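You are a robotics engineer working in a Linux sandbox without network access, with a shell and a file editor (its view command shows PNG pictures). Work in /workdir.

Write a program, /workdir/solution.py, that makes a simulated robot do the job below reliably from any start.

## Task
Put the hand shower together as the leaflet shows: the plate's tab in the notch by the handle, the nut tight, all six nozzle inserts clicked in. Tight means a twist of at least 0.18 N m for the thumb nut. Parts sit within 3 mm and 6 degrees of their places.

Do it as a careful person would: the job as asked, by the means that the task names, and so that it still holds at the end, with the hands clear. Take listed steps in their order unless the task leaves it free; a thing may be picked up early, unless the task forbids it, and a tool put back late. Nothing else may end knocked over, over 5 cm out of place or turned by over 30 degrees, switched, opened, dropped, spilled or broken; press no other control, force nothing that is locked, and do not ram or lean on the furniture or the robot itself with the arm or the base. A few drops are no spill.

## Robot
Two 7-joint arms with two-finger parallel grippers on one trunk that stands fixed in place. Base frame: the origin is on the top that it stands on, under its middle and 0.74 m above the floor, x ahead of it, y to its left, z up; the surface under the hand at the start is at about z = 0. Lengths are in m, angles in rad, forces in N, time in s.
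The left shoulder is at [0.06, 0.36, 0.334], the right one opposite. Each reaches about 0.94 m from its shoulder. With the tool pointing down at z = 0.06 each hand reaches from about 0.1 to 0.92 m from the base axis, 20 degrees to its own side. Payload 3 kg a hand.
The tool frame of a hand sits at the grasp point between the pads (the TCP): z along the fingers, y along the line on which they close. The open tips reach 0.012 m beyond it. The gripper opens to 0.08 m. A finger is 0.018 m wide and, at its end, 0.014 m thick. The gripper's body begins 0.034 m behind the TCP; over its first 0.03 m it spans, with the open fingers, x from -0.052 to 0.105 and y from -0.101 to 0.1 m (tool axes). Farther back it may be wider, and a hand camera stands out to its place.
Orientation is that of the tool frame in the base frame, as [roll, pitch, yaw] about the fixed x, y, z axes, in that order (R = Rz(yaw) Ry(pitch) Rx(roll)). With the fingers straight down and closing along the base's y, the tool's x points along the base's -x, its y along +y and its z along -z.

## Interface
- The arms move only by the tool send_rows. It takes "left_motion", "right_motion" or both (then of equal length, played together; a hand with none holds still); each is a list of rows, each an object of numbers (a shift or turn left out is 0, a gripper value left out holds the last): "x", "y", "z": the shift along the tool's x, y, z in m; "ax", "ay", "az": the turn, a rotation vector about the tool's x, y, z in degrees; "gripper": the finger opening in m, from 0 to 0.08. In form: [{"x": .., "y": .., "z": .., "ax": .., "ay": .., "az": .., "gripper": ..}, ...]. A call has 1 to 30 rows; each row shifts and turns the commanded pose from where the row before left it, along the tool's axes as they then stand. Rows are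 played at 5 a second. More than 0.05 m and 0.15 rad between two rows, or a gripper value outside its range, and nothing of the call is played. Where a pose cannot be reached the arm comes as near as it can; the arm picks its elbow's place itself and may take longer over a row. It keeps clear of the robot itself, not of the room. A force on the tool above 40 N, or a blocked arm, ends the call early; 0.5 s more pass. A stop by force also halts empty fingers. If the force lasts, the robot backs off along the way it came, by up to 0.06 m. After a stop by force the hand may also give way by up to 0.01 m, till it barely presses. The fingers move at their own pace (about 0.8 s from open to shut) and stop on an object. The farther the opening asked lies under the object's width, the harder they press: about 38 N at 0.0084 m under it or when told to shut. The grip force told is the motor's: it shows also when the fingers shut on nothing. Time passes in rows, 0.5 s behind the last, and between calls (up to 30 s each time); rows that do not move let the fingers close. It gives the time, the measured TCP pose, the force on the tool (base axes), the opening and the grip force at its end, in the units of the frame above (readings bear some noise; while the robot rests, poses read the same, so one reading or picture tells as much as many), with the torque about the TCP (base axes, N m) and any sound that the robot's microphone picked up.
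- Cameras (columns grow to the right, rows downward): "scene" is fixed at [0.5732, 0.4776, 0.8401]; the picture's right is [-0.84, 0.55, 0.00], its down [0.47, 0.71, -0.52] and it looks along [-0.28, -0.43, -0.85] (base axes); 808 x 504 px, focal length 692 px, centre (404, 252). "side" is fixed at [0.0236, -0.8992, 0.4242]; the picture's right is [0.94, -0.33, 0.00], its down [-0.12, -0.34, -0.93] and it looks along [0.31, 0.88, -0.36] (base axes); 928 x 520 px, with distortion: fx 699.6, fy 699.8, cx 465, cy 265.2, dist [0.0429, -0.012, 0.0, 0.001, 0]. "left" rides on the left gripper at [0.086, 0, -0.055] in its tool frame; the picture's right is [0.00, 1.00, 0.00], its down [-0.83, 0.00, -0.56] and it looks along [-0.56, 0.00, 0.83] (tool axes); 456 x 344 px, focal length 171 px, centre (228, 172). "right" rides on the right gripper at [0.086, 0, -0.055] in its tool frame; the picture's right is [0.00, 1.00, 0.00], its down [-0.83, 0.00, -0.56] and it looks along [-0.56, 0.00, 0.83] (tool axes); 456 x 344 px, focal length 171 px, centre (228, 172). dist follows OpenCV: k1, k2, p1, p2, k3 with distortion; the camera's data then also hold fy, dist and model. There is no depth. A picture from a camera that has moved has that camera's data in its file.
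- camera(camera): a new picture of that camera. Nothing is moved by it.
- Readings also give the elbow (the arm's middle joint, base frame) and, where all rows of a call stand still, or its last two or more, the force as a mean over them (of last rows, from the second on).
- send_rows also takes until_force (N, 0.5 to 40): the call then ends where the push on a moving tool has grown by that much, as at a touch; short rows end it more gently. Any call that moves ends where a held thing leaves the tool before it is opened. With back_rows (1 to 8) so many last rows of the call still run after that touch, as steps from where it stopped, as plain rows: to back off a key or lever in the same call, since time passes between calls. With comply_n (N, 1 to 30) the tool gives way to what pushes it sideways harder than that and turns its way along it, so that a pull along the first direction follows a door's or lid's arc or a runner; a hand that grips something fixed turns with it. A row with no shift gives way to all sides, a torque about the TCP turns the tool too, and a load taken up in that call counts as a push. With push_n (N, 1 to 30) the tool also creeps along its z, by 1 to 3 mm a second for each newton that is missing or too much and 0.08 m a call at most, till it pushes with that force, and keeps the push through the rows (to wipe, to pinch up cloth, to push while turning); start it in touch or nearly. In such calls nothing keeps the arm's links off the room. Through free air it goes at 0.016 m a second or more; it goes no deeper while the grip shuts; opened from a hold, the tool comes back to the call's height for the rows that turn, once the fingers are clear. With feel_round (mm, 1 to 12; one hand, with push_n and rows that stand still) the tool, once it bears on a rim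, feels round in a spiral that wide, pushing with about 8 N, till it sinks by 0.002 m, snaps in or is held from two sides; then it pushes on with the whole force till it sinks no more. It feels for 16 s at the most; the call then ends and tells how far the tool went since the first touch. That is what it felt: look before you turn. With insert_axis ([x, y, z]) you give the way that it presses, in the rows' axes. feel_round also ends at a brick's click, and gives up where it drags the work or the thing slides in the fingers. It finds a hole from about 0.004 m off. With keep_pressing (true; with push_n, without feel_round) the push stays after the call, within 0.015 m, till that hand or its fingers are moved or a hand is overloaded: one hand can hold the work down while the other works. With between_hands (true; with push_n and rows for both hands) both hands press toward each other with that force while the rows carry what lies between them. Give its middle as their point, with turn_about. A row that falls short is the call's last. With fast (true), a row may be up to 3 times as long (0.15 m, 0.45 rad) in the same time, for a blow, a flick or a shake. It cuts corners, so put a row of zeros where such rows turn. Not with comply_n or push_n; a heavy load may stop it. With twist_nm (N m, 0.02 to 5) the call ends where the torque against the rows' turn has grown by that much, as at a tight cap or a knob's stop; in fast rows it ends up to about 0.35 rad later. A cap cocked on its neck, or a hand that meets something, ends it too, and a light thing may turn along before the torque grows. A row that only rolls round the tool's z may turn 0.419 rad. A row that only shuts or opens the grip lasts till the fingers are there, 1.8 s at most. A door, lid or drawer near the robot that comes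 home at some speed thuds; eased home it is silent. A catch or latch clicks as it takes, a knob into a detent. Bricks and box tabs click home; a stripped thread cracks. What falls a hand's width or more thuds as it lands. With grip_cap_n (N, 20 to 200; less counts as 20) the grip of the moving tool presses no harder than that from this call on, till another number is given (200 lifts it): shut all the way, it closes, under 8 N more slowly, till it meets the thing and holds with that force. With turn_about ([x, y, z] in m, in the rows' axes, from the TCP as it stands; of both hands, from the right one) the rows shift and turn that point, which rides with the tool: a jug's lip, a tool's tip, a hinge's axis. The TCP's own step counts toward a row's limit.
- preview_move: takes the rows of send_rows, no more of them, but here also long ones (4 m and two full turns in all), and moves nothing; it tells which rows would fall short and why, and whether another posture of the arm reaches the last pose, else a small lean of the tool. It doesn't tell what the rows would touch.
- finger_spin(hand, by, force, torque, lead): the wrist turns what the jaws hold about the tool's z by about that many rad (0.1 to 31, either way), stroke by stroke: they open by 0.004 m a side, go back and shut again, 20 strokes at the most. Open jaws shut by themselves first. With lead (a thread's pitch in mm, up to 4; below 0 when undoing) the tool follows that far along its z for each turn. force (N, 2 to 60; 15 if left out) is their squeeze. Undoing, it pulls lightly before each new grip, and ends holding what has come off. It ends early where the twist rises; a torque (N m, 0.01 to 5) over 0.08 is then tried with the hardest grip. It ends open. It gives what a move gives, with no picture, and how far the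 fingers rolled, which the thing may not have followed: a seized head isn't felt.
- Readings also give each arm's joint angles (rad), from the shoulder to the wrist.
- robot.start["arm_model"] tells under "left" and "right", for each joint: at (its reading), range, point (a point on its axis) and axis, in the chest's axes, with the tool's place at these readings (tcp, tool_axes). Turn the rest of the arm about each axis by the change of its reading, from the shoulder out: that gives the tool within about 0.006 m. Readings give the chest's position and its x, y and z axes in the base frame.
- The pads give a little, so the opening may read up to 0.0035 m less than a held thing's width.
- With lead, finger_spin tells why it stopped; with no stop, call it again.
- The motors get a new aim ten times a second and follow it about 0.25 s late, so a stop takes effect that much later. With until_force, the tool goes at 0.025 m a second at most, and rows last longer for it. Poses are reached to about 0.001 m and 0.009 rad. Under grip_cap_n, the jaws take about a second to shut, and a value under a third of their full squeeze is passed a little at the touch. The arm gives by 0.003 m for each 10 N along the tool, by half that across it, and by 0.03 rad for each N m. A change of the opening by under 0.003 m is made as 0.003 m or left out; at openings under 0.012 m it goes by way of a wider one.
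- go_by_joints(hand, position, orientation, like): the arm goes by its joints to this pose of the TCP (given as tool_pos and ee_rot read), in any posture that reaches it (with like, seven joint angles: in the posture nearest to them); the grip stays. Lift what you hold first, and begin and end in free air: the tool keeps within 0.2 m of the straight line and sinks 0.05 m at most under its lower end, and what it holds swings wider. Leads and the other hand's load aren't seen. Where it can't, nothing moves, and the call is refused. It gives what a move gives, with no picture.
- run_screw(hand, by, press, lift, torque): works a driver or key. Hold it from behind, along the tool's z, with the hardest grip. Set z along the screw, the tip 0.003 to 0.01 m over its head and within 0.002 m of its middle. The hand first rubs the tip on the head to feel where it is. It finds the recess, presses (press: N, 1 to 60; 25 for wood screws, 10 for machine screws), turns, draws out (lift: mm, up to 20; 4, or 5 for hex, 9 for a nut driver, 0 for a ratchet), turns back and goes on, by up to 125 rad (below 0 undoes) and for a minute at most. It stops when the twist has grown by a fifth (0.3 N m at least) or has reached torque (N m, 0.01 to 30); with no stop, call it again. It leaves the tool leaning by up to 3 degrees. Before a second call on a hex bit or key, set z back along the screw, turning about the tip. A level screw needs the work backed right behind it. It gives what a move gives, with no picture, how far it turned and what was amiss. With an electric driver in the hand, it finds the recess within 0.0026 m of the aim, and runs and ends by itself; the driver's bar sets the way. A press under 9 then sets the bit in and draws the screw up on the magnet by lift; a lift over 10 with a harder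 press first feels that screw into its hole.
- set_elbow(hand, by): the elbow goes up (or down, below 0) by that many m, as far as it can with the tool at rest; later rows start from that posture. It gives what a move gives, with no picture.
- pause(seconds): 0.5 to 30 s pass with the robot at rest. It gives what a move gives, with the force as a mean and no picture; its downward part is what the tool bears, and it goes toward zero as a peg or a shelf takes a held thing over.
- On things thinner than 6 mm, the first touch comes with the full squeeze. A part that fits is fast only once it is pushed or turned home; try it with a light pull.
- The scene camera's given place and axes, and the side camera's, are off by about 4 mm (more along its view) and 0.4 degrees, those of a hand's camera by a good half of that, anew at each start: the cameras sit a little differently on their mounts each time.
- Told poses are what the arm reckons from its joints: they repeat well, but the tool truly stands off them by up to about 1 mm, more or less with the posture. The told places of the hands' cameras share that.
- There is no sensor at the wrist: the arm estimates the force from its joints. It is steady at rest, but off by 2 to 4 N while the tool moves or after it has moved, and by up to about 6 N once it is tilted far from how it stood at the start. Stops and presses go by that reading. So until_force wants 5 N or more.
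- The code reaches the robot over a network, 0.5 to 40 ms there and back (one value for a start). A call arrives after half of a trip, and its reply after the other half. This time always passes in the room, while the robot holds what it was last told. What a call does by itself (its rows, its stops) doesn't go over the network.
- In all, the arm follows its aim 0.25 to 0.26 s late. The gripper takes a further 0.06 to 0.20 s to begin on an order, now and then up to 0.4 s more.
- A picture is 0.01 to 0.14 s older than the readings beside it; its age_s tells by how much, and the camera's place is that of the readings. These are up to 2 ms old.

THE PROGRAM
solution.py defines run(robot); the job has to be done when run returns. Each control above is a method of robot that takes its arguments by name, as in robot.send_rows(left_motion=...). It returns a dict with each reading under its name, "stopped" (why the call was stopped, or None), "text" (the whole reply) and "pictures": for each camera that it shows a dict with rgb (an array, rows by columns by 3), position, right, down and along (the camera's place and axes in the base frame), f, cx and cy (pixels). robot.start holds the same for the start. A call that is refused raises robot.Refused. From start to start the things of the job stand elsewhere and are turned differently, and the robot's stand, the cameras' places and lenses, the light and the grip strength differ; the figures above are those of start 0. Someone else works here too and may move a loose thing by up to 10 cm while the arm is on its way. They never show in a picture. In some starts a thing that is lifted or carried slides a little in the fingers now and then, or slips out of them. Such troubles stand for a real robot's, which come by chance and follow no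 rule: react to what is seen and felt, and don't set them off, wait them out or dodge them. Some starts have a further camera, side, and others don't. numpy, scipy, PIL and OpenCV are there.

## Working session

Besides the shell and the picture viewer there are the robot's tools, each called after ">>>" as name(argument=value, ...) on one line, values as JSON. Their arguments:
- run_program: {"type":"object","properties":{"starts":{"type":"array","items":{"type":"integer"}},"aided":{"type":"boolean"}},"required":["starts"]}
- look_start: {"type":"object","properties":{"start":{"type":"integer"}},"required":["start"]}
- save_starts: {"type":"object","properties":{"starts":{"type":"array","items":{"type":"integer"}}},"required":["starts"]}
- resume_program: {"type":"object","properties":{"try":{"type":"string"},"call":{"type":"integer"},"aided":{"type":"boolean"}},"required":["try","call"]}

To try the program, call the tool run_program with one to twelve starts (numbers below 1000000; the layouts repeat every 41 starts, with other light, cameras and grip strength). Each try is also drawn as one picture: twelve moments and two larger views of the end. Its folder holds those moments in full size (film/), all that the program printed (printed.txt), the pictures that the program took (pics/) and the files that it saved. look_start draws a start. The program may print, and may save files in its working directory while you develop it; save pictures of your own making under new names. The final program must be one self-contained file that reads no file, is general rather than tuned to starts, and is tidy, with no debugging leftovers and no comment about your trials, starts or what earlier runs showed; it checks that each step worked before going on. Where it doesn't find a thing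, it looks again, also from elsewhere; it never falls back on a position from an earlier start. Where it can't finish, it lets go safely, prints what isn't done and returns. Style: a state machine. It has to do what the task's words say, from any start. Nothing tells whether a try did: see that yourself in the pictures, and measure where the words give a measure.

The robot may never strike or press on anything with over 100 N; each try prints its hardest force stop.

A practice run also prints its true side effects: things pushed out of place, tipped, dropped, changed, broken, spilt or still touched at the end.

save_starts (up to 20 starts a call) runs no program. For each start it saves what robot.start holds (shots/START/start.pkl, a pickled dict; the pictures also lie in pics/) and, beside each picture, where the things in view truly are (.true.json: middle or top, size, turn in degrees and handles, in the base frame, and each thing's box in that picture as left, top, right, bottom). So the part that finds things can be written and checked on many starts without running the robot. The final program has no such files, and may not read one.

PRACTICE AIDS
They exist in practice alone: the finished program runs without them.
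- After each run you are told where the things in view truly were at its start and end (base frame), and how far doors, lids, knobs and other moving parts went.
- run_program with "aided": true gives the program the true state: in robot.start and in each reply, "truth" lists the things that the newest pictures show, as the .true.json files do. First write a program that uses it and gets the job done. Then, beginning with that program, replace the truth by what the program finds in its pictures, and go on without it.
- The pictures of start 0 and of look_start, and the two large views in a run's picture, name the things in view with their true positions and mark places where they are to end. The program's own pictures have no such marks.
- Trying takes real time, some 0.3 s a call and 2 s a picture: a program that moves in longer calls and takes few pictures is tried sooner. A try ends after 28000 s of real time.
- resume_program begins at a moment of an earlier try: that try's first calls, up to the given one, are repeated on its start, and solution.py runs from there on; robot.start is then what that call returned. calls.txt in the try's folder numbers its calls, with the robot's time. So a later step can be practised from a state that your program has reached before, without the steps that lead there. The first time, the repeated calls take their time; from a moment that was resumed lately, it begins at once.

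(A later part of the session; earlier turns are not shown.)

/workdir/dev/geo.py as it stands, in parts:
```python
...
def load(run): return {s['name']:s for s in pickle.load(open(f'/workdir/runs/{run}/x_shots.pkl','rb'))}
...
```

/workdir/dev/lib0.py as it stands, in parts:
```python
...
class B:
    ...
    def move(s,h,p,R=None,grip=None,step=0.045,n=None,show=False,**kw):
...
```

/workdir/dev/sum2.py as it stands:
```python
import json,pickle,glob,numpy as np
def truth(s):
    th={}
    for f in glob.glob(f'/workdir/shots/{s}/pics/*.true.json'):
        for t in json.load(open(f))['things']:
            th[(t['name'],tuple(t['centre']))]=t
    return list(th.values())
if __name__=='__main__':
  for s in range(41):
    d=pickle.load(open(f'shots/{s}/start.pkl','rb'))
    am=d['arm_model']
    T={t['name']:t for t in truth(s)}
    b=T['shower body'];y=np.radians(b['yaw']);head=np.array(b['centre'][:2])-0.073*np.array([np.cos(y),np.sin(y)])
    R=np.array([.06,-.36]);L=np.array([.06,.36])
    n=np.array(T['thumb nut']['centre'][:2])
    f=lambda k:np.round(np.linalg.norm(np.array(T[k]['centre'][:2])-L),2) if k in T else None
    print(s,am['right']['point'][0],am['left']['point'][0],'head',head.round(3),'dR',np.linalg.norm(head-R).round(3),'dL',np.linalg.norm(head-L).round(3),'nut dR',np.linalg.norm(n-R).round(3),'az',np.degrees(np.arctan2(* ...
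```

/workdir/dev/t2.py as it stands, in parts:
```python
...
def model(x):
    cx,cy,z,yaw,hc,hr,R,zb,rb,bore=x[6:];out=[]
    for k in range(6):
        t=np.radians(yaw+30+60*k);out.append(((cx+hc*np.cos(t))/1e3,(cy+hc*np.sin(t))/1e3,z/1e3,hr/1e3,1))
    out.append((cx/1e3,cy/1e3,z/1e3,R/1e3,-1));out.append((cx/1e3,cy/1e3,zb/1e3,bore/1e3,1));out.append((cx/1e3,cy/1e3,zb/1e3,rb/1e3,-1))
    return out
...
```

```bash
mkdir -p /workdir/src; cd /workdir/src; df -h /workdir | tail -1; cat > a_motion.py <<'E'
"""Put the hand shower together with two arms and their hand cameras.

The left hand stacks the flow disc, rotor, face plate and spray ring on the body's stud and slides
the body to where both arms reach it. The right hand hands the thumb nut over and holds the handle
while the left screws the nut down, then clicks the six inserts in. Lengths are in m, angles in rad.
"""
from collections import namedtuple

import cv2
import numpy as np
from scipy.ndimage import map_coordinates
from scipy.optimize import least_squares
from scipy.spatial.transform import Rotation

UP = np.array([0.0, 0.0, 1.0])


class Setback(Exception):
    """A step did not work; the state machine decides what to try next."""


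class OutOfReach(Setback):
    """No clear posture of the arm does the move."""


# ------------------------------------------------------------------------------------ geometry

def turn(axis, angle):
    """Rotation matrices about the x (0), y (1) or z (2) axis, for one angle or an array of them."""
    angle = np.asarray(angle, float)
    i, j = (axis + 1) % 3, (axis + 2) % 3
    matrix = np.zeros(angle.shape + (3, 3))
    matrix[..., axis, axis] = 1
    matrix[..., i, i] = matrix[..., j, j] = np.cos(angle)
    matrix[..., j, i], matrix[..., i, j] = np.sin(angle), -np.sin(angle)
    return matrix


def ray(angle):
    """Level unit vectors at these angles from the x axis."""
    angle = np.asarray(angle, float)
    return np.stack([np.cos(angle), np.sin(angle), np.zeros_like(angle)], -1)


def bearing(vector):
    return np.arctan2(vector[1], vector[0])


def wrap(angle):
    return (angle + np.pi) % (2 * np.pi) - np.pi


def at_height(point, z):
    return np.array([point[0], point[1], z])


def apart(a, b):
    """Level distance between two points."""
    return np.hypot(a[0] - b[0], a[1] - b[1])


def pointing_down(heading, lean=0.0):
    """Tool axes with the camera on the side of heading; a positive lean lifts the camera."""
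    return turn(2, heading) @ np.diag([1.0, -1.0, -1.0]) @ turn(1, lean)


def between(a, b, share):
    """The pose that lies this share of the way from pose a to pose b."""
    swing = Rotation.from_matrix(a[1].T @ b[1]).as_rotvec()
    return a[0] + share * (b[0] - a[0]), a[1] @ Rotation.from_rotvec(share * swing).as_matrix()


def gap(a, b):
    """Distance and angle between two poses."""
    return np.linalg.norm(b[0] - a[0]), Rotation.from_matrix(a[1].T @ b[1]).magnitude()


class Box(namedtuple('Box', 'centre half axes', defaults=[np.eye(3)])):
    def distance(self, points):
        out = np.abs((points - self.centre) @ self.axes) - self.half
        return np.linalg.norm(np.maximum(out, 0), axis=-1) + np.minimum(out.max(-1), 0)


class Post(namedtuple('Post', 'centre radius foot top')):
    """An upright cylinder."""

    def distance(self, points):
        side = np.hypot(points[..., 0] - self.centre[0], points[..., 1] - self.centre[1]) - self.radius
        ends = np.maximum(self.foot - points[..., 2], points[..., 2] - self.top)
        return np.hypot(np.maximum(side, 0), np.maximum(ends, 0)) + np.minimum(np.maximum(side, ends), 0)


# Walls, the shelf over the table, and the robot's mast with its foot and clamp.
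FIXTURES = [
    Box((1.22, 0, 0), (0.5, 2, 2)), Box((0, 1.1, 0), (2, 0.5, 2)), Box((0, -1.4, 0), (2, 0.5, 2)),
    Box((0.95, 0, 1.14), (0.5, 2, 0.5)),
    Post((0, 0), 0.052, 0, 0.055), Post((0, 0), 0.035, 0, 0.13),
    Box((0, 0, 0.097), (0.083, 0.023, 0.011)),
    Box((-0.08, 0, 0.37), (0.02, 0.02, 0.28), turn(1, -0.32)),
]


# ---------------------------------------------------------------------------------- kinematics

JOINT_AXES = (2, 1, 2, 1, 2, 1, 2)
LINKS = np.array([[0, 0, 0], [0, 0, 0], [0.0825, 0, 0.316], [-0.0825, 0, 0.384], [0, 0, 0],
                  [-0.088, 0, 0], [0, 0, 0.207]])
JOINT_SIGNS = {'right': np.ones(7), 'left': np.array([-1.0, 1, -1, 1, -1, 1, -1])}
# Balls that cover an arm: link, place from the link's far end, radius.
BALLS = (
    [(1, (0, y, 0), 0.062) for y in (-0.07, 0.07)] + [(1, (0, 0, z), 0.062) for z in (0.1, 0.19)]
    + [(2, (-0.06, 0, -0.05), 0.06)] + [(2, (0, y, 0), 0.06) for y in (-0.05, 0.05)]
    + [(3, (0, 0, z), 0.058) for z in (-0.29, -0.21)]
    + [(4, (0, y, z), r) for y in (-0.055, 0.055) for z, r in ((-0.11, 0.045), (0, 0.055))]
    + [(5, (0, 0, z), 0.049) for z in (-0.01, 0.04)]
    + [(6, (0, 0, -0.125), 0.046), (6, (-0.056, 0, -0.122), 0.03)]
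    + [(6, (0, y, -0.066), 0.032) for y in (-0.07, -0.035, 0, 0.035, 0.07)]
    + [(6, (0, y, -0.095), 0.032) for y in (-0.07, 0.07)]
    + [(6, (0.05, 0, -0.08), 0.016), (6, (0.088, 0, -0.058), 0.019)])


def chain(shoulder, q):
    """Far ends and axes of the seven links, for postures q of shape (n, 7)."""
    end, axes, links = shoulder, np.eye(3), []
    for joint, (axis, link) in enumerate(zip(JOINT_AXES, LINKS)):
        axes = axes @ turn(axis, q[:, joint])
        end = end + axes @ link
        links.append((end, axes))
    return links


def postures(shoulder, limits, point, axes):
    """The postures that put the tool at this pose, found along a sweep of the last joint."""
    q7 = np.tile(np.arange(*limits[6], 0.02), 4)
    wrist_branch = np.repeat([1, 1, -1, -1], len(q7) // 4)
    shoulder_branch = np.repeat([1, -1, 1, -1], len(q7) // 4)
    link6 = axes @ turn(2, -q7)
    span = point - axes @ LINKS[6] - link6 @ LINKS[5] - shoulder
    upper, fore = np.linalg.norm(LINKS[2:4], axis=1)
    with np.errstate(invalid='ignore'):
        q4 = np.arccos(((span ** 2).sum(1) - upper ** 2 - fore ** 2) / (2 * upper * fore))
        q4 += np.arcsin(LINKS[2, 0] / upper) - np.arcsin(LINKS[3, 0] / fore)
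        span4 = turn(1, -q4) @ LINKS[2] + LINKS[3]
        span6 = np.einsum('nji,nj->ni', link6, span)
        q6 = np.arctan2(-span6[:, 0], span6[:, 2])
        q6 += wrist_branch * np.arccos(span4[:, 2] / np.hypot(span6[:, 0], span6[:, 2]))
        q6 = wrap(q6 - 1.5) + 1.5
        span5 = np.einsum('nij,nj->ni', turn(1, q6), span6) * np.sign(span4[:, :1])
        q5 = -np.arctan2(span5[:, 1], span5[:, 0])
        link3 = link6 @ turn(1, -q6) @ turn(2, -q5) @ turn(1, -q4)
        q2 = shoulder_branch * np.arccos(np.clip(link3[:, 2, 2], -1, 1))
        link3 = link3 * shoulder_branch[:, None, None]
        q = np.stack([np.arctan2(link3[:, 1, 2], link3[:, 0, 2]), q2,
                      np.arctan2(link3[:, 2, 1], -link3[:, 2, 0]), q4, q5, q6, q7], 1)
    return q[((q > limits[:, 0]) & (q < limits[:, 1])).all(1)]


def follow(shoulder, q, points, axes):
    """Postures near q that put the tool at the given poses, and by how much they miss them."""
    for _ in range(4):
        links = chain(shoulder, q)
        tool, tool_axes = links[-1]
        error = np.hstack([points - tool, 0.5 * np.cross(tool_axes, axes, axis=1).sum(2)])
        jacobian = np.empty((len(q), 6, 7))
        for joint, axis in enumerate(JOINT_AXES):
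            direction = links[joint][1][:, :, axis]
            jacobian[:, :3, joint] = np.cross(direction, tool - links[max(joint - 1, 0)][0])
            jacobian[:, 3:, joint] = direction
        pull = np.linalg.solve(jacobian @ jacobian.transpose(0, 2, 1) + 1e-4 * np.eye(6), error[..., None])
        q = q + (jacobian.transpose(0, 2, 1) @ pull)[..., 0]
    return q, np.linalg.norm(error, axis=1)


class Planner:
    """Chooses postures for one arm, and joint paths between them that keep clear of the room."""

    TRAVEL_FLOOR = 0.06     # between places the arm stays above all that lies on the table
    TRAVEL_GAP = 0.02

    def __init__(self, hand, model):
        self.shoulder = np.array(model['point'][1]) + 0.334 * UP
        self.limits = np.sort(np.array(model['range']) * JOINT_SIGNS[hand][:, None], axis=1)
        self.base = [Post(self.shoulder, 0.09, 0, 0.06), Post(self.shoulder, 0.114, 0.055, 0.1),
                     Post(self.shoulder, 0.058, 0, 0.38)]
        self.obstacles = []
        self.other_arm = np.empty((0, 3)), np.empty(0)
        self.opening = 0.08
        self.load_radius = 0.0
        self.random = np.random.default_rng(0)

    def tool_pose(self, q):
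        point, axes = chain(self.shoulder, q[None])[-1]
        return point[0], axes[0]

    def balls(self, q):
        """Centres (n, balls, 3) and radii of the balls round the arm, its fingers and its load."""
        half = self.opening / 2
        balls = BALLS + [(6, (0, side * (half + out), z), radius) for side in (-1, 1)
                         for out, z, radius in ((0.007, 0, 0.01), (0.016, -0.022, 0.012))]
        if self.load_radius > 0.02:
            balls += [(6, (self.load_radius - 0.01) * ray(a), 0.01) for a in np.arange(8) * np.pi / 4]
        links = chain(self.shoulder, q)
        centres = np.stack([links[k][0] + links[k][1] @ np.array(place) for k, place, _ in balls], 1)
        return centres, np.array([radius for _, _, radius in balls])

    def clearance(self, q):
        """For each posture, the least gap to an obstacle and the height of its lowest point."""
        centres, radii = self.balls(q)
        gaps = np.min([obstacle.distance(centres) for obstacle in self.obstacles], axis=0)
        outer = [k for k, ball in enumerate(BALLS) if ball[0] >= 4][0]
        for post in self.base:
            gaps[:, outer:] = np.minimum(gaps[:, outer:], post.distance(centres[:, outer:]))
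        for centre, radius in zip(*self.other_arm):
            gaps = np.minimum(gaps, np.linalg.norm(centres - centre, axis=2) - radius - 0.01)
        return (gaps - radii).min(1), (centres[..., 2] - radii).min(1)

    def slack(self, q):
        """How far each joint is from its nearer stop."""
        return np.minimum(q - self.limits[:, 0], self.limits[:, 1] - q)

    def strain(self, q):
        return (0.04 / np.maximum(self.slack(q), 0.005)).sum(1) + 0.3 * q[:, 2] ** 2

    def rank(self, routes, q_now):
        """(route number, first posture) for the routes that the arm can follow, the easiest first.

        A route is a list of tool poses, joined by straight moves; all have equally many.
        """
        numbers, entries = [], []
        for number, route in enumerate(routes):
            q = postures(self.shoulder, self.limits, *route[0])
            q = q[(np.abs(q[:, 0]) < 2.4) & (np.abs(q[:, 2]) < 2.0)]
            for family in (q[np.abs(q[:, 4]) < 1.5], q[np.abs(q[:, 4]) >= 1.5]):
                cost = self.strain(family) + 0.3 * np.abs(family - q_now).max(1, initial=0)
                best = family[np.argsort(cost)[[k for k in (0, 2, 5, 9, 14, 20, 30) if k < len(cost)]]]
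                numbers += [number] * len(best)
                entries += list(best)
        if not entries:
            return []
        numbers, entries = np.array(numbers), np.array(entries)
        q, strain = entries, self.strain(entries)
        room, height = self.clearance(q)
        good = height > self.TRAVEL_FLOOR
        for leg in range(1, len(routes[0])):
            for share in (1 / 3, 2 / 3, 1):
                poses = [between(route[leg - 1], route[leg], share) for route in routes]
                q, miss = follow(self.shoulder, q, *(np.array(part)[numbers] for part in zip(*poses)))
                gaps, height = self.clearance(q)
                good &= (miss < 0.002) & (height > 0.001) & (self.slack(q).min(1) > 0.015)
                room, strain = np.minimum(room, gaps), np.maximum(strain, self.strain(q))
        good &= room > 0.001
        cost = strain + 0.3 * np.abs(entries - q_now).max(1) + 2 * np.maximum(1 - room / 0.035, 0) ** 2
        ranked = {}
        for k in np.argsort(cost):
            if good[k]:
                ranked.setdefault(numbers[k], entries[k])
        return list(ranked.items())

    def path(self, start, goal):
        """Postures from start to goal with clear straight joint moves between them."""
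        ends = np.array([start, goal])
        end_room, end_height = self.clearance(ends)

        def clear(a, b):
            q = np.linspace(a, b, 2 + int(np.abs(b - a).max() / 0.04))
            away = 0.03 * np.abs(q[:, None] - ends).max(2) - 0.004
            room, height = self.clearance(q)
            return ((room > np.minimum((end_room + away).min(1), self.TRAVEL_GAP))
                    & (height > np.minimum((end_height + away).min(1), self.TRAVEL_FLOOR))
                    & (chain(self.shoulder, q)[-1][1][:, 2, 2] < -0.6)).all()

        if clear(start, goal):
            return [start, goal]
        trees = [[[start]], [[goal]]]
        for attempt in range(1500):
            grown, other = trees[attempt % 2], trees[1 - attempt % 2]
            aim = start + self.random.uniform(-0.2, 1.2) * (goal - start) + self.random.normal(0, 0.45, 7)
            aim = np.clip(aim, self.limits[:, 0] + 0.06, self.limits[:, 1] - 0.06)
            branch = min(grown, key=lambda b: np.abs(b[-1] - aim).sum())
            tip = branch[-1] + (aim - branch[-1]) * min(1, 0.5 / np.abs(aim - branch[-1]).max())
            if clear(branch[-1], tip):
                grown.append(branch + [tip])
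                nearest = min(other, key=lambda b: np.abs(b[-1] - tip).sum())
                if clear(tip, nearest[-1]):
                    way = branch + [tip] + nearest[::-1]
                    return self.shorten(way[::-1] if attempt % 2 else way, clear)
        raise OutOfReach('no clear path')

    def shorten(self, way, clear):
        """Leave out the corners of a path, or pull them in, as far as it stays clear."""
        for share in (1, 0.5, 1, 0.5, 0.25, 1, 0.25):
            k = 1
            while k < len(way) - 1:
                corner = way[k] + share * ((way[k - 1] + way[k + 1]) / 2 - way[k])
                if clear(way[k - 1], corner) and clear(corner, way[k + 1]):
                    way[k:k + 1] = [] if share == 1 else [corner]
                    k -= share == 1
                k += 1
        return way
E
cat > ../dev/t9.py <<'E'
import sys,time;sys.path.insert(0,'dev')
from sum2 import *
exec(open('src/a_motion.py').read())
np.set_printoptions(precision=3,suppress=True,linewidth=200)
d=pickle.load(open('shots/0/start.pkl','rb'))
print(d['arm_model']['left']['point'][:2],d['chest position'])
P={h:Planner(h,d['arm_model'][h]) for h in('left','right')}
for h in P:
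    q=np.array(d[h+'_joint angles'])*JOINT_SIGNS[h];p,R=P[h].tool_pose(q);print(p,d[h+'_tool_pos'])
    t=time.time();Q=postures(P[h].shoulder,P[h].limits,p,R);print(len(Q),time.time()-t,np.abs(chain(P[h].shoulder,Q)[-1][0]-p).max(),np.abs(Q-q).max(1).min())
    q2,m=follow(P[h].shoulder,q[None],p[None]+.03,(R@turn(2,.1))[None]);print(q2,m)
E
cd ..; python dev/t9.py
```

```text
/dev/vda        252G  1.9G   80G   3% /
[[0.06, 0.36, 0.0], [0.06, 0.36, 0.0]] [-0.0001, 0.0, 0.334]
[0.664 0.032 0.251] [0.6634, 0.0319, 0.2505]
102 0.0015408992767333984 5.551115123125783e-16 0.028164618675861057
[[-0.415  0.516 -0.031  1.472  0.016  1.153 -0.35 ]] [0.]
[ 0.452 -0.487  0.287] [0.4522, -0.4867, 0.2867]
178 0.001661062240600586 3.3306690738754696e-16 0.02608571353538064
[[-0.319 -0.328  0.089  2.463  0.034  1.004 -0.151]] [0.]
```

```bash
cd /workdir; ls; ls src dev runs; wc -l src/*; cat src/a_motion.py
```

```text
dev
pics
runs
shots
solution.py
src
start0
dev:
cal_left1.npy
e1.py
e2.py
e3.py
exp.sh
geo.py
kin0.py
lib0.py
m.png
m2.png
mont.py
sc0.png
sc1.png
sc2.png
sc3.png
sum.py
sum2.py
t1.py
t2.py
t3.py
t4.py
t5.py
t6.py
t7.py
t8.py
t9.py

runs:
002_start1
005_start1
006_start13
007_start1
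008_start1
009_start1
010_start1
011_start1
012_start1
013_start1
014_start1
015_start1
016_start1
017_start13
018_start13

src:
a_motion.py
299 src/a_motion.py
"""Put the hand shower together with two arms and their hand cameras.

The left hand stacks the flow disc, rotor, face plate and spray ring on the body's stud and slides
the body to where both arms reach it. The right hand hands the thumb nut over and holds the handle
while the left screws the nut down, then clicks the six inserts in. Lengths are in m, angles in rad.
"""
from collections import namedtuple

import cv2
import numpy as np
from scipy.ndimage import map_coordinates
from scipy.optimize import least_squares
from scipy.spatial.transform import Rotation

UP = np.array([0.0, 0.0, 1.0])


class Setback(Exception):
    """A step did not work; the state machine decides what to try next."""


class OutOfReach(Setback):
    """No clear posture of the arm does the move."""


# ------------------------------------------------------------------------------------ geometry

def turn(axis, angle):
    """Rotation matrices about the x (0), y (1) or z (2) axis, for one angle or an array of them."""
    angle = np.asarray(angle, float)
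    i, j = (axis + 1) % 3, (axis + 2) % 3
    matrix = np.zeros(angle.shape + (3, 3))
    matrix[..., axis, axis] = 1
    matrix[..., i, i] = matrix[..., j, j] = np.cos(angle)
    matrix[..., j, i], matrix[..., i, j] = np.sin(angle), -np.sin(angle)
    return matrix


def ray(angle):
    """Level unit vectors at these angles from the x axis."""
    angle = np.asarray(angle, float)
    return np.stack([np.cos(angle), np.sin(angle), np.zeros_like(angle)], -1)


def bearing(vector):
    return np.arctan2(vector[1], vector[0])


def wrap(angle):
    return (angle + np.pi) % (2 * np.pi) - np.pi


def at_height(point, z):
    return np.array([point[0], point[1], z])


def apart(a, b):
    """Level distance between two points."""
    return np.hypot(a[0] - b[0], a[1] - b[1])


def pointing_down(heading, lean=0.0):
    """Tool axes with the camera on the side of heading; a positive lean lifts the camera."""
    return turn(2, heading) @ np.diag([1.0, -1.0, -1.0]) @ turn(1, lean)


def between(a, b, share):
    """The pose that lies this share of the way from pose a to pose b."""
    swing = Rotation.from_matrix(a[1].T @ b[1]).as_rotvec()
    return a[0] + share * (b[0] - a[0]), a[1] @ Rotation.from_rotvec(share * swing).as_matrix()


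def gap(a, b):
    """Distance and angle between two poses."""
    return np.linalg.norm(b[0] - a[0]), Rotation.from_matrix(a[1].T @ b[1]).magnitude()


class Box(namedtuple('Box', 'centre half axes', defaults=[np.eye(3)])):
    def distance(self, points):
        out = np.abs((points - self.centre) @ self.axes) - self.half
        return np.linalg.norm(np.maximum(out, 0), axis=-1) + np.minimum(out.max(-1), 0)


class Post(namedtuple('Post', 'centre radius foot top')):
    """An upright cylinder."""

    def distance(self, points):
        side = np.hypot(points[..., 0] - self.centre[0], points[..., 1] - self.centre[1]) - self.radius
        ends = np.maximum(self.foot - points[..., 2], points[..., 2] - self.top)
        return np.hypot(np.maximum(side, 0), np.maximum(ends, 0)) + np.minimum(np.maximum(side, ends), 0)


# Walls, the shelf over the table, and the robot's mast with its foot and clamp.
FIXTURES = [
    Box((1.22, 0, 0), (0.5, 2, 2)), Box((0, 1.1, 0), (2, 0.5, 2)), Box((0, -1.4, 0), (2, 0.5, 2)),
    Box((0.95, 0, 1.14), (0.5, 2, 0.5)),
    Post((0, 0), 0.052, 0, 0.055), Post((0, 0), 0.035, 0, 0.13),
    Box((0, 0, 0.097), (0.083, 0.023, 0.011)),
    Box((-0.08, 0, 0.37), (0.02, 0.02, 0.28), turn(1, -0.32)),
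]


# ---------------------------------------------------------------------------------- kinematics

JOINT_AXES = (2, 1, 2, 1, 2, 1, 2)
LINKS = np.array([[0, 0, 0], [0, 0, 0], [0.0825, 0, 0.316], [-0.0825, 0, 0.384], [0, 0, 0],
                  [-0.088, 0, 0], [0, 0, 0.207]])
JOINT_SIGNS = {'right': np.ones(7), 'left': np.array([-1.0, 1, -1, 1, -1, 1, -1])}
# Balls that cover an arm: link, place from the link's far end, radius.
BALLS = (
    [(1, (0, y, 0), 0.062) for y in (-0.07, 0.07)] + [(1, (0, 0, z), 0.062) for z in (0.1, 0.19)]
    + [(2, (-0.06, 0, -0.05), 0.06)] + [(2, (0, y, 0), 0.06) for y in (-0.05, 0.05)]
    + [(3, (0, 0, z), 0.058) for z in (-0.29, -0.21)]
    + [(4, (0, y, z), r) for y in (-0.055, 0.055) for z, r in ((-0.11, 0.045), (0, 0.055))]
    + [(5, (0, 0, z), 0.049) for z in (-0.01, 0.04)]
    + [(6, (0, 0, -0.125), 0.046), (6, (-0.056, 0, -0.122), 0.03)]
    + [(6, (0, y, -0.066), 0.032) for y in (-0.07, -0.035, 0, 0.035, 0.07)]
    + [(6, (0, y, -0.095), 0.032) for y in (-0.07, 0.07)]
    + [(6, (0.05, 0, -0.08), 0.016), (6, (0.088, 0, -0.058), 0.019)])


def chain(shoulder, q):
    """Far ends and axes of the seven links, for postures q of shape (n, 7)."""
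    end, axes, links = shoulder, np.eye(3), []
    for joint, (axis, link) in enumerate(zip(JOINT_AXES, LINKS)):
        axes = axes @ turn(axis, q[:, joint])
        end = end + axes @ link
        links.append((end, axes))
    return links


def postures(shoulder, limits, point, axes):
    """The postures that put the tool at this pose, found along a sweep of the last joint."""
    q7 = np.tile(np.arange(*limits[6], 0.02), 4)
    wrist_branch = np.repeat([1, 1, -1, -1], len(q7) // 4)
    shoulder_branch = np.repeat([1, -1, 1, -1], len(q7) // 4)
    link6 = axes @ turn(2, -q7)
    span = point - axes @ LINKS[6] - link6 @ LINKS[5] - shoulder
    upper, fore = np.linalg.norm(LINKS[2:4], axis=1)
    with np.errstate(invalid='ignore'):
        q4 = np.arccos(((span ** 2).sum(1) - upper ** 2 - fore ** 2) / (2 * upper * fore))
        q4 += np.arcsin(LINKS[2, 0] / upper) - np.arcsin(LINKS[3, 0] / fore)
        span4 = turn(1, -q4) @ LINKS[2] + LINKS[3]
        span6 = np.einsum('nji,nj->ni', link6, span)
        q6 = np.arctan2(-span6[:, 0], span6[:, 2])
        q6 += wrist_branch * np.arccos(span4[:, 2] / np.hypot(span6[:, 0], span6[:, 2]))
        q6 = wrap(q6 - 1.5) + 1.5
        span5 = np.einsum('nij,nj->ni', turn(1, q6), span6) * np.sign(span4[:, :1])
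        q5 = -np.arctan2(span5[:, 1], span5[:, 0])
        link3 = link6 @ turn(1, -q6) @ turn(2, -q5) @ turn(1, -q4)
        q2 = shoulder_branch * np.arccos(np.clip(link3[:, 2, 2], -1, 1))
        link3 = link3 * shoulder_branch[:, None, None]
        q = np.stack([np.arctan2(link3[:, 1, 2], link3[:, 0, 2]), q2,
                      np.arctan2(link3[:, 2, 1], -link3[:, 2, 0]), q4, q5, q6, q7], 1)
    return q[((q > limits[:, 0]) & (q < limits[:, 1])).all(1)]


def follow(shoulder, q, points, axes):
    """Postures near q that put the tool at the given poses, and by how much they miss them."""
    for _ in range(4):
        links = chain(shoulder, q)
        tool, tool_axes = links[-1]
        error = np.hstack([points - tool, 0.5 * np.cross(tool_axes, axes, axis=1).sum(2)])
        jacobian = np.empty((len(q), 6, 7))
        for joint, axis in enumerate(JOINT_AXES):
            direction = links[joint][1][:, :, axis]
            jacobian[:, :3, joint] = np.cross(direction, tool - links[max(joint - 1, 0)][0])
            jacobian[:, 3:, joint] = direction
        pull = np.linalg.solve(jacobian @ jacobian.transpose(0, 2, 1) + 1e-4 * np.eye(6), error[..., None])
        q = q + (jacobian.transpose(0, 2, 1) @ pull)[..., 0]
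    return q, np.linalg.norm(error, axis=1)


class Planner:
    """Chooses postures for one arm, and joint paths between them that keep clear of the room."""

    TRAVEL_FLOOR = 0.06     # between places the arm stays above all that lies on the table
    TRAVEL_GAP = 0.02

    def __init__(self, hand, model):
        self.shoulder = np.array(model['point'][1]) + 0.334 * UP
        self.limits = np.sort(np.array(model['range']) * JOINT_SIGNS[hand][:, None], axis=1)
        self.base = [Post(self.shoulder, 0.09, 0, 0.06), Post(self.shoulder, 0.114, 0.055, 0.1),
                     Post(self.shoulder, 0.058, 0, 0.38)]
        self.obstacles = []
        self.other_arm = np.empty((0, 3)), np.empty(0)
        self.opening = 0.08
        self.load_radius = 0.0
        self.random = np.random.default_rng(0)

    def tool_pose(self, q):
        point, axes = chain(self.shoulder, q[None])[-1]
        return point[0], axes[0]

    def balls(self, q):
        """Centres (n, balls, 3) and radii of the balls round the arm, its fingers and its load."""
        half = self.opening / 2
        balls = BALLS + [(6, (0, side * (half + out), z), radius) for side in (-1, 1)
                         for out, z, radius in ((0.007, 0, 0.01), (0.016, -0.022, 0.012))]
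        if self.load_radius > 0.02:
            balls += [(6, (self.load_radius - 0.01) * ray(a), 0.01) for a in np.arange(8) * np.pi / 4]
        links = chain(self.shoulder, q)
        centres = np.stack([links[k][0] + links[k][1] @ np.array(place) for k, place, _ in balls], 1)
        return centres, np.array([radius for _, _, radius in balls])

    def clearance(self, q):
        """For each posture, the least gap to an obstacle and the height of its lowest point."""
        centres, radii = self.balls(q)
        gaps = np.min([obstacle.distance(centres) for obstacle in self.obstacles], axis=0)
        outer = [k for k, ball in enumerate(BALLS) if ball[0] >= 4][0]
        for post in self.base:
            gaps[:, outer:] = np.minimum(gaps[:, outer:], post.distance(centres[:, outer:]))
        for centre, radius in zip(*self.other_arm):
            gaps = np.minimum(gaps, np.linalg.norm(centres - centre, axis=2) - radius - 0.01)
        return (gaps - radii).min(1), (centres[..., 2] - radii).min(1)

    def slack(self, q):
        """How far each joint is from its nearer stop."""
        return np.minimum(q - self.limits[:, 0], self.limits[:, 1] - q)

    def strain(self, q):
        return (0.04 / np.maximum(self.slack(q), 0.005)).sum(1) + 0.3 * q[:, 2] ** 2

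    def rank(self, routes, q_now):
        """(route number, first posture) for the routes that the arm can follow, the easiest first.

        A route is a list of tool poses, joined by straight moves; all have equally many.
        """
        numbers, entries = [], []
        for number, route in enumerate(routes):
            q = postures(self.shoulder, self.limits, *route[0])
            q = q[(np.abs(q[:, 0]) < 2.4) & (np.abs(q[:, 2]) < 2.0)]
            for family in (q[np.abs(q[:, 4]) < 1.5], q[np.abs(q[:, 4]) >= 1.5]):
                cost = self.strain(family) + 0.3 * np.abs(family - q_now).max(1, initial=0)
                best = family[np.argsort(cost)[[k for k in (0, 2, 5, 9, 14, 20, 30) if k < len(cost)]]]
                numbers += [number] * len(best)
                entries += list(best)
        if not entries:
            return []
        numbers, entries = np.array(numbers), np.array(entries)
        q, strain = entries, self.strain(entries)
        room, height = self.clearance(q)
        good = height > self.TRAVEL_FLOOR
        for leg in range(1, len(routes[0])):
            for share in (1 / 3, 2 / 3, 1):
                poses = [between(route[leg - 1], route[leg], share) for route in routes]
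                q, miss = follow(self.shoulder, q, *(np.array(part)[numbers] for part in zip(*poses)))
                gaps, height = self.clearance(q)
                good &= (miss < 0.002) & (height > 0.001) & (self.slack(q).min(1) > 0.015)
                room, strain = np.minimum(room, gaps), np.maximum(strain, self.strain(q))
        good &= room > 0.001
        cost = strain + 0.3 * np.abs(entries - q_now).max(1) + 2 * np.maximum(1 - room / 0.035, 0) ** 2
        ranked = {}
        for k in np.argsort(cost):
            if good[k]:
                ranked.setdefault(numbers[k], entries[k])
        return list(ranked.items())

    def path(self, start, goal):
        """Postures from start to goal with clear straight joint moves between them."""
        ends = np.array([start, goal])
        end_room, end_height = self.clearance(ends)

        def clear(a, b):
            q = np.linspace(a, b, 2 + int(np.abs(b - a).max() / 0.04))
            away = 0.03 * np.abs(q[:, None] - ends).max(2) - 0.004
            room, height = self.clearance(q)
            return ((room > np.minimum((end_room + away).min(1), self.TRAVEL_GAP))
                    & (height > np.minimum((end_height + away).min(1), self.TRAVEL_FLOOR))
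                    & (chain(self.shoulder, q)[-1][1][:, 2, 2] < -0.6)).all()

        if clear(start, goal):
            return [start, goal]
        trees = [[[start]], [[goal]]]
        for attempt in range(1500):
            grown, other = trees[attempt % 2], trees[1 - attempt % 2]
            aim = start + self.random.uniform(-0.2, 1.2) * (goal - start) + self.random.normal(0, 0.45, 7)
            aim = np.clip(aim, self.limits[:, 0] + 0.06, self.limits[:, 1] - 0.06)
            branch = min(grown, key=lambda b: np.abs(b[-1] - aim).sum())
            tip = branch[-1] + (aim - branch[-1]) * min(1, 0.5 / np.abs(aim - branch[-1]).max())
            if clear(branch[-1], tip):
                grown.append(branch + [tip])
                nearest = min(other, key=lambda b: np.abs(b[-1] - tip).sum())
                if clear(tip, nearest[-1]):
                    way = branch + [tip] + nearest[::-1]
                    return self.shorten(way[::-1] if attempt % 2 else way, clear)
        raise OutOfReach('no clear path')

    def shorten(self, way, clear):
        """Leave out the corners of a path, or pull them in, as far as it stays clear."""
        for share in (1, 0.5, 1, 0.5, 0.25, 1, 0.25):
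            k = 1
            while k < len(way) - 1:
                corner = way[k] + share * ((way[k - 1] + way[k + 1]) / 2 - way[k])
                if clear(way[k - 1], corner) and clear(corner, way[k + 1]):
                    way[k:k + 1] = [] if share == 1 else [corner]
                    k -= share == 1
                k += 1
        return way
```

```bash
cd /workdir; cat dev/geo.py; echo ------; cat dev/sum2.py; echo ------; cat dev/lib0.py; echo -----; cat dev/t9.py; echo ----; cat dev/mont.py; cat dev/exp.sh
```

```text
import numpy as np,pickle,cv2
from scipy.spatial.transform import Rotation as Rot
from scipy.ndimage import map_coordinates,gaussian_filter
from scipy.optimize import least_squares
from PIL import Image
np.set_printoptions(precision=3,suppress=True,linewidth=200)
def load(run): return {s['name']:s for s in pickle.load(open(f'/workdir/runs/{run}/x_shots.pkl','rb'))}
def cam(s,cal=np.zeros(6)):
    p=s['pic'];R=np.array([p['right'],p['down'],p['along']]).T
    R=Rot.from_matrix(R).as_matrix()
    return p['position']+R@cal[:3]*1e-3,R@Rot.from_rotvec(np.radians(cal[3:6])).as_matrix(),p['f']*(1+(cal[6] if len(cal)>6 else 0)),np.array([p['cx'],p['cy']])-0.5
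def proj(c,X):
    Y=(X-c[0])@c[1];return Y[...,:2]/Y[...,2:]*c[2]+c[3]
def back(c,uv,z):
    d=c[1]@np.append((np.array(uv)-c[3])/c[2],1);return c[0]+d*(z-c[0][2])/d[2]
def circ(x,y,z,r,a): return np.stack([x+r*np.cos(a),y+r*np.sin(a),z+0*a],-1)
def ortho(s,cal,xy,z,half,res):
    g=np.arange(-half,half,res);X,Y=np.meshgrid(xy[0]+g,xy[1]-g)
    uv=proj(cam(s,cal),np.stack([X,Y,z+0*X],-1)).astype(np.float32)
    return cv2.remap(s['pic']['rgb'],uv[...,0],uv[...,1],cv2.INTER_CUBIC)
def edges(s,c,X,N,sign,w=2.5,ch=None):
    img=s['pic']['rgb'].astype(float)@(np.ones(3)/3 if ch is None else np.array(ch,float))
    u=proj(c,X);T=np.cross([0,0,1],N);t=proj(c,X+1e-4*T)-u;n=np.stack([t[:,1],-t[:,0]],1);n/=np.linalg.norm(n,axis=1)[:,None]
    n*=np.sign(np.sum(n*(proj(c,X+1e-4*N)-u),1))[:,None]
    k=np.arange(-w,w+.01,.1);P=u[:,None]+k[None,:,None]*n[:,None]
    f=lambda P:map_coordinates(img,[P[...,1],P[...,0]],order=3,mode='nearest')
    g=(f(P+.5*n[:,None])-f(P-.5*n[:,None]))*sign
    i=g.argmax(1);return u+k[i][:,None]*n,n,g.max(1)
def zoom(s,cal,centre,circles,half=60,sc=7):
    c=cam(s,cal);u=proj(c,np.array(centre)).round().astype(int)
    M=np.array([[sc,0,-(u[0]-half)*sc],[0,sc,-(u[1]-half)*sc]],float)
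    im=cv2.warpAffine(s['pic']['rgb'],M,(2*half*sc,2*half*sc),flags=cv2.INTER_CUBIC)
    im=(255*(im/255.)**0.75).astype(np.uint8)
    for C in circles:
        for p in proj(c,circ(*C,np.linspace(0,2*np.pi,37))):
            cv2.circle(im,tuple(((p-(u-half))*sc).round().astype(int).tolist()),1,(255,0,0),-1)
    return im
def save(ims,cols,f='/workdir/dev/m.png'):
    h=max(i.shape[0] for i in ims);w=max(i.shape[1] for i in ims);W=np.zeros((h*((len(ims)+cols-1)//cols),w*cols,3),np.uint8)
    for k,i in enumerate(ims):W[k//cols*h:k//cols*h+i.shape[0],k%cols*w:k%cols*w+i.shape[1]]=i
    Image.fromarray(W).save(f)
------
import json,pickle,glob,numpy as np
def truth(s):
    th={}
    for f in glob.glob(f'/workdir/shots/{s}/pics/*.true.json'):
        for t in json.load(open(f))['things']:
            th[(t['name'],tuple(t['centre']))]=t
    return list(th.values())
if __name__=='__main__':
  for s in range(41):
    d=pickle.load(open(f'shots/{s}/start.pkl','rb'))
    am=d['arm_model']
    T={t['name']:t for t in truth(s)}
    b=T['shower body'];y=np.radians(b['yaw']);head=np.array(b['centre'][:2])-0.073*np.array([np.cos(y),np.sin(y)])
    R=np.array([.06,-.36]);L=np.array([.06,.36])
    n=np.array(T['thumb nut']['centre'][:2])
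    f=lambda k:np.round(np.linalg.norm(np.array(T[k]['centre'][:2])-L),2) if k in T else None
    print(s,am['right']['point'][0],am['left']['point'][0],'head',head.round(3),'dR',np.linalg.norm(head-R).round(3),'dL',np.linalg.norm(head-L).round(3),'nut dR',np.linalg.norm(n-R).round(3),'az',np.degrees(np.arctan2(*(n-R)[::-1])).round(),'L:',[f(k) for k in('flow disc','rotor','face plate','spray ring')],'plate-body yaw',T['face plate']['yaw']-b['yaw'])
------
import numpy as np, pickle, time
from scipy.spatial.transform import Rotation as Rot
from PIL import Image
def Rdown(yaw=0.0, tilt=0.0):
    # yaw (deg) about base z; tilt (deg) about the tool y
    return Rot.from_euler('z',yaw,degrees=True).as_matrix()@np.diag([-1.,1,-1])@Rot.from_euler('y',tilt,degrees=True).as_matrix()
class B:
    def __init__(s,robot):
        s.r=robot; s.last=robot.start; s.n=0; s.shots=[]
        s.cmd={h:s.pose(h) for h in('left','right')}
    def pose(s,h):
        return np.array(s.last[h+'_tool_pos']),Rot.from_euler('xyz',s.last[h+'_ee_rot']).as_matrix()
    def rows(s,h,p,R,step=0.045,ang=0.14,n=None,grip=None):
        p0,R0=s.cmd[h]; p=np.array(p,float)
        rv=Rot.from_matrix(R0.T@R).as_rotvec()
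        n=n or int(max(1,np.ceil(np.linalg.norm(p-p0)/step),np.ceil(np.linalg.norm(rv)/ang)))
        out=[];Rc=R0
        for i in range(n):
            d=Rc.T@(p-p0)/n; a=np.degrees(rv/n)
            r=dict(x=d[0],y=d[1],z=d[2],ax=a[0],ay=a[1],az=a[2]); r={k:float(v) for k,v in r.items()}
            if grip is not None: r['gripper']=grip
            out.append(r); Rc=Rc@Rot.from_rotvec(rv/n).as_matrix()
        return out
    def move(s,h,p,R=None,grip=None,step=0.045,n=None,show=False,**kw):
        if R is None: R=s.cmd[h][1]
        rows=s.rows(h,p,R,step=step,n=n,grip=grip)
        while rows:
            s.last=s.r.send_rows(**{h+'_motion':rows[:30]},**kw); rows=rows[30:]
        s.cmd[h]=(np.array(p,float),R)
        q,Q=s.pose(h)
        print(h,'to',np.round(p,4),'err mm',np.round((q-p)*1e3,1),'deg',np.round(np.degrees(Rot.from_matrix(Q@R.T).as_rotvec()),2),'F',s.last[h+'_force'],'w',s.last[h+'_width'],'stop',s.last['stopped'],'t',s.last['t'],list(s.last.get('pictures',{})))
        if show or s.last['stopped']: print(s.last['text'])
        if s.last['stopped']: s.cmd[h]=s.pose(h)
        return s.last
    def shot(s,cam,name):
        r=s.r.camera(camera=cam); p=r['pictures'][cam]
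        Image.fromarray(p['rgb']).save(f'x_{name}.png')
        s.shots.append(dict(name=name,cam=cam,pic=p,read={k:v for k,v in r.items() if k!='pictures'},last={k:v for k,v in s.last.items() if k!='pictures'}))
        pickle.dump(s.shots,open('x_shots.pkl','wb'))
        return r
np.set_printoptions(precision=3,suppress=True,linewidth=200)
def eul(R): return [float(a) for a in Rot.from_matrix(R).as_euler('xyz')]
def goj(b,h,p,R,like=None):
    kw={} if like is None else dict(like=[float(a) for a in like])
    try:
        r=b.r.go_by_joints(hand=h,position=[float(a) for a in p],orientation=eul(R),**kw)
    except b.r.Refused as e:
        print('REFUSED',e); return False
    b.last=r; b.cmd[h]=(np.array(p,float),R); print('goj',p,r[h+'_joint angles'],'like',like,'err',(np.array(r[h+'_tool_pos'])-p)*1e3,r['t'],r['stopped']); return True
def go(b,h,p,R):
    q0=np.array(b.last[h+'_joint angles'])
    Q=[q for q in allik(h,p,R,0.03) if abs(q[4])<1.8 and abs(q[0])<2 and abs(q[2])<2]
    if not Q: print('no ik',p); return False
    q=min(Q,key=lambda q:q[2]**2+0.1*np.sum((q-q0)**2)+np.sum(0.05/margin(q)))
    return goj(b,h,p,R,q)
def brief(r,h):
    t=[l for l in r['text'].split('\n') if not any(l.startswith(k) for k in('left_','right_','chest','t:','left joints','right joints'))]
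    print('   ',h,r['t'],r[h+'_tool_pos'],'F',r[h+'_force'],'T',r[h+'_wrist_torque'],'w',r[h+'_width'],'g',r[h+'_finger_force'],t)
def rows(b,h,R,**kw):
    r=b.last=b.r.send_rows(**{h+'_motion':R},**kw); brief(r,h)
    if r['stopped'] or any(k in kw for k in('push_n','comply_n','twist_nm','until_force')): b.cmd[h]=b.pose(h)
    return r
def grip(b,h,w,**kw): return rows(b,h,[dict(gripper=w)],**kw)
def things(b,cam='scene',names=None):
    r=b.r.camera(camera=cam)
    for t in r['truth']:
        if names is None or t['name'] in names: print('      ',t)
    return r['truth']
def down(b,h,z,step=0.004,**kw):
    p,R=b.cmd[h]; rs=b.rows(h,[p[0],p[1],z],R,step=step); b.cmd[h]=(np.array([p[0],p[1],z]),R)
    r=b.last=b.r.send_rows(**{h+'_motion':rs},**kw); brief(r,h)
    if r['stopped']: b.cmd[h]=b.pose(h)
    return r
-----
import sys,time;sys.path.insert(0,'dev')
from sum2 import *
exec(open('src/a_motion.py').read())
np.set_printoptions(precision=3,suppress=True,linewidth=200)
d=pickle.load(open('shots/0/start.pkl','rb'))
print(d['arm_model']['left']['point'][:2],d['chest position'])
P={h:Planner(h,d['arm_model'][h]) for h in('left','right')}
for h in P:
    q=np.array(d[h+'_joint angles'])*JOINT_SIGNS[h];p,R=P[h].tool_pose(q);print(p,d[h+'_tool_pos'])
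    t=time.time();Q=postures(P[h].shoulder,P[h].limits,p,R);print(len(Q),time.time()-t,np.abs(chain(P[h].shoulder,Q)[-1][0]-p).max(),np.abs(Q-q).max(1).min())
    q2,m=follow(P[h].shoulder,q[None],p[None]+.03,(R@turn(2,.1))[None]);print(q2,m)
----
import sys
from PIL import Image, ImageDraw
# usage: mont.py out cols scale [rot] files...
out,cols,sc,rot=sys.argv[1],int(sys.argv[2]),float(sys.argv[3]),int(sys.argv[4])
ims=[Image.open(f).convert('RGB') for f in sys.argv[5:]]
ims=[i.rotate(rot,expand=True) for i in ims]
ims=[i.resize((int(i.width*sc),int(i.height*sc)),Image.BICUBIC) for i in ims]
w=max(i.width for i in ims);h=max(i.height for i in ims)
W=Image.new('RGB',(w*cols,h*((len(ims)+cols-1)//cols)))
for k,i in enumerate(ims):
    ImageDraw.Draw(i).text((3,3),sys.argv[5+k].split('/')[-1],fill=(255,255,0))
    W.paste(i,((k%cols)*w,(k//cols)*h))
W.save(out)
#!/bin/bash
cat /workdir/dev/lib0.py /workdir/dev/kin0.py $1 > /workdir/solution.py
```

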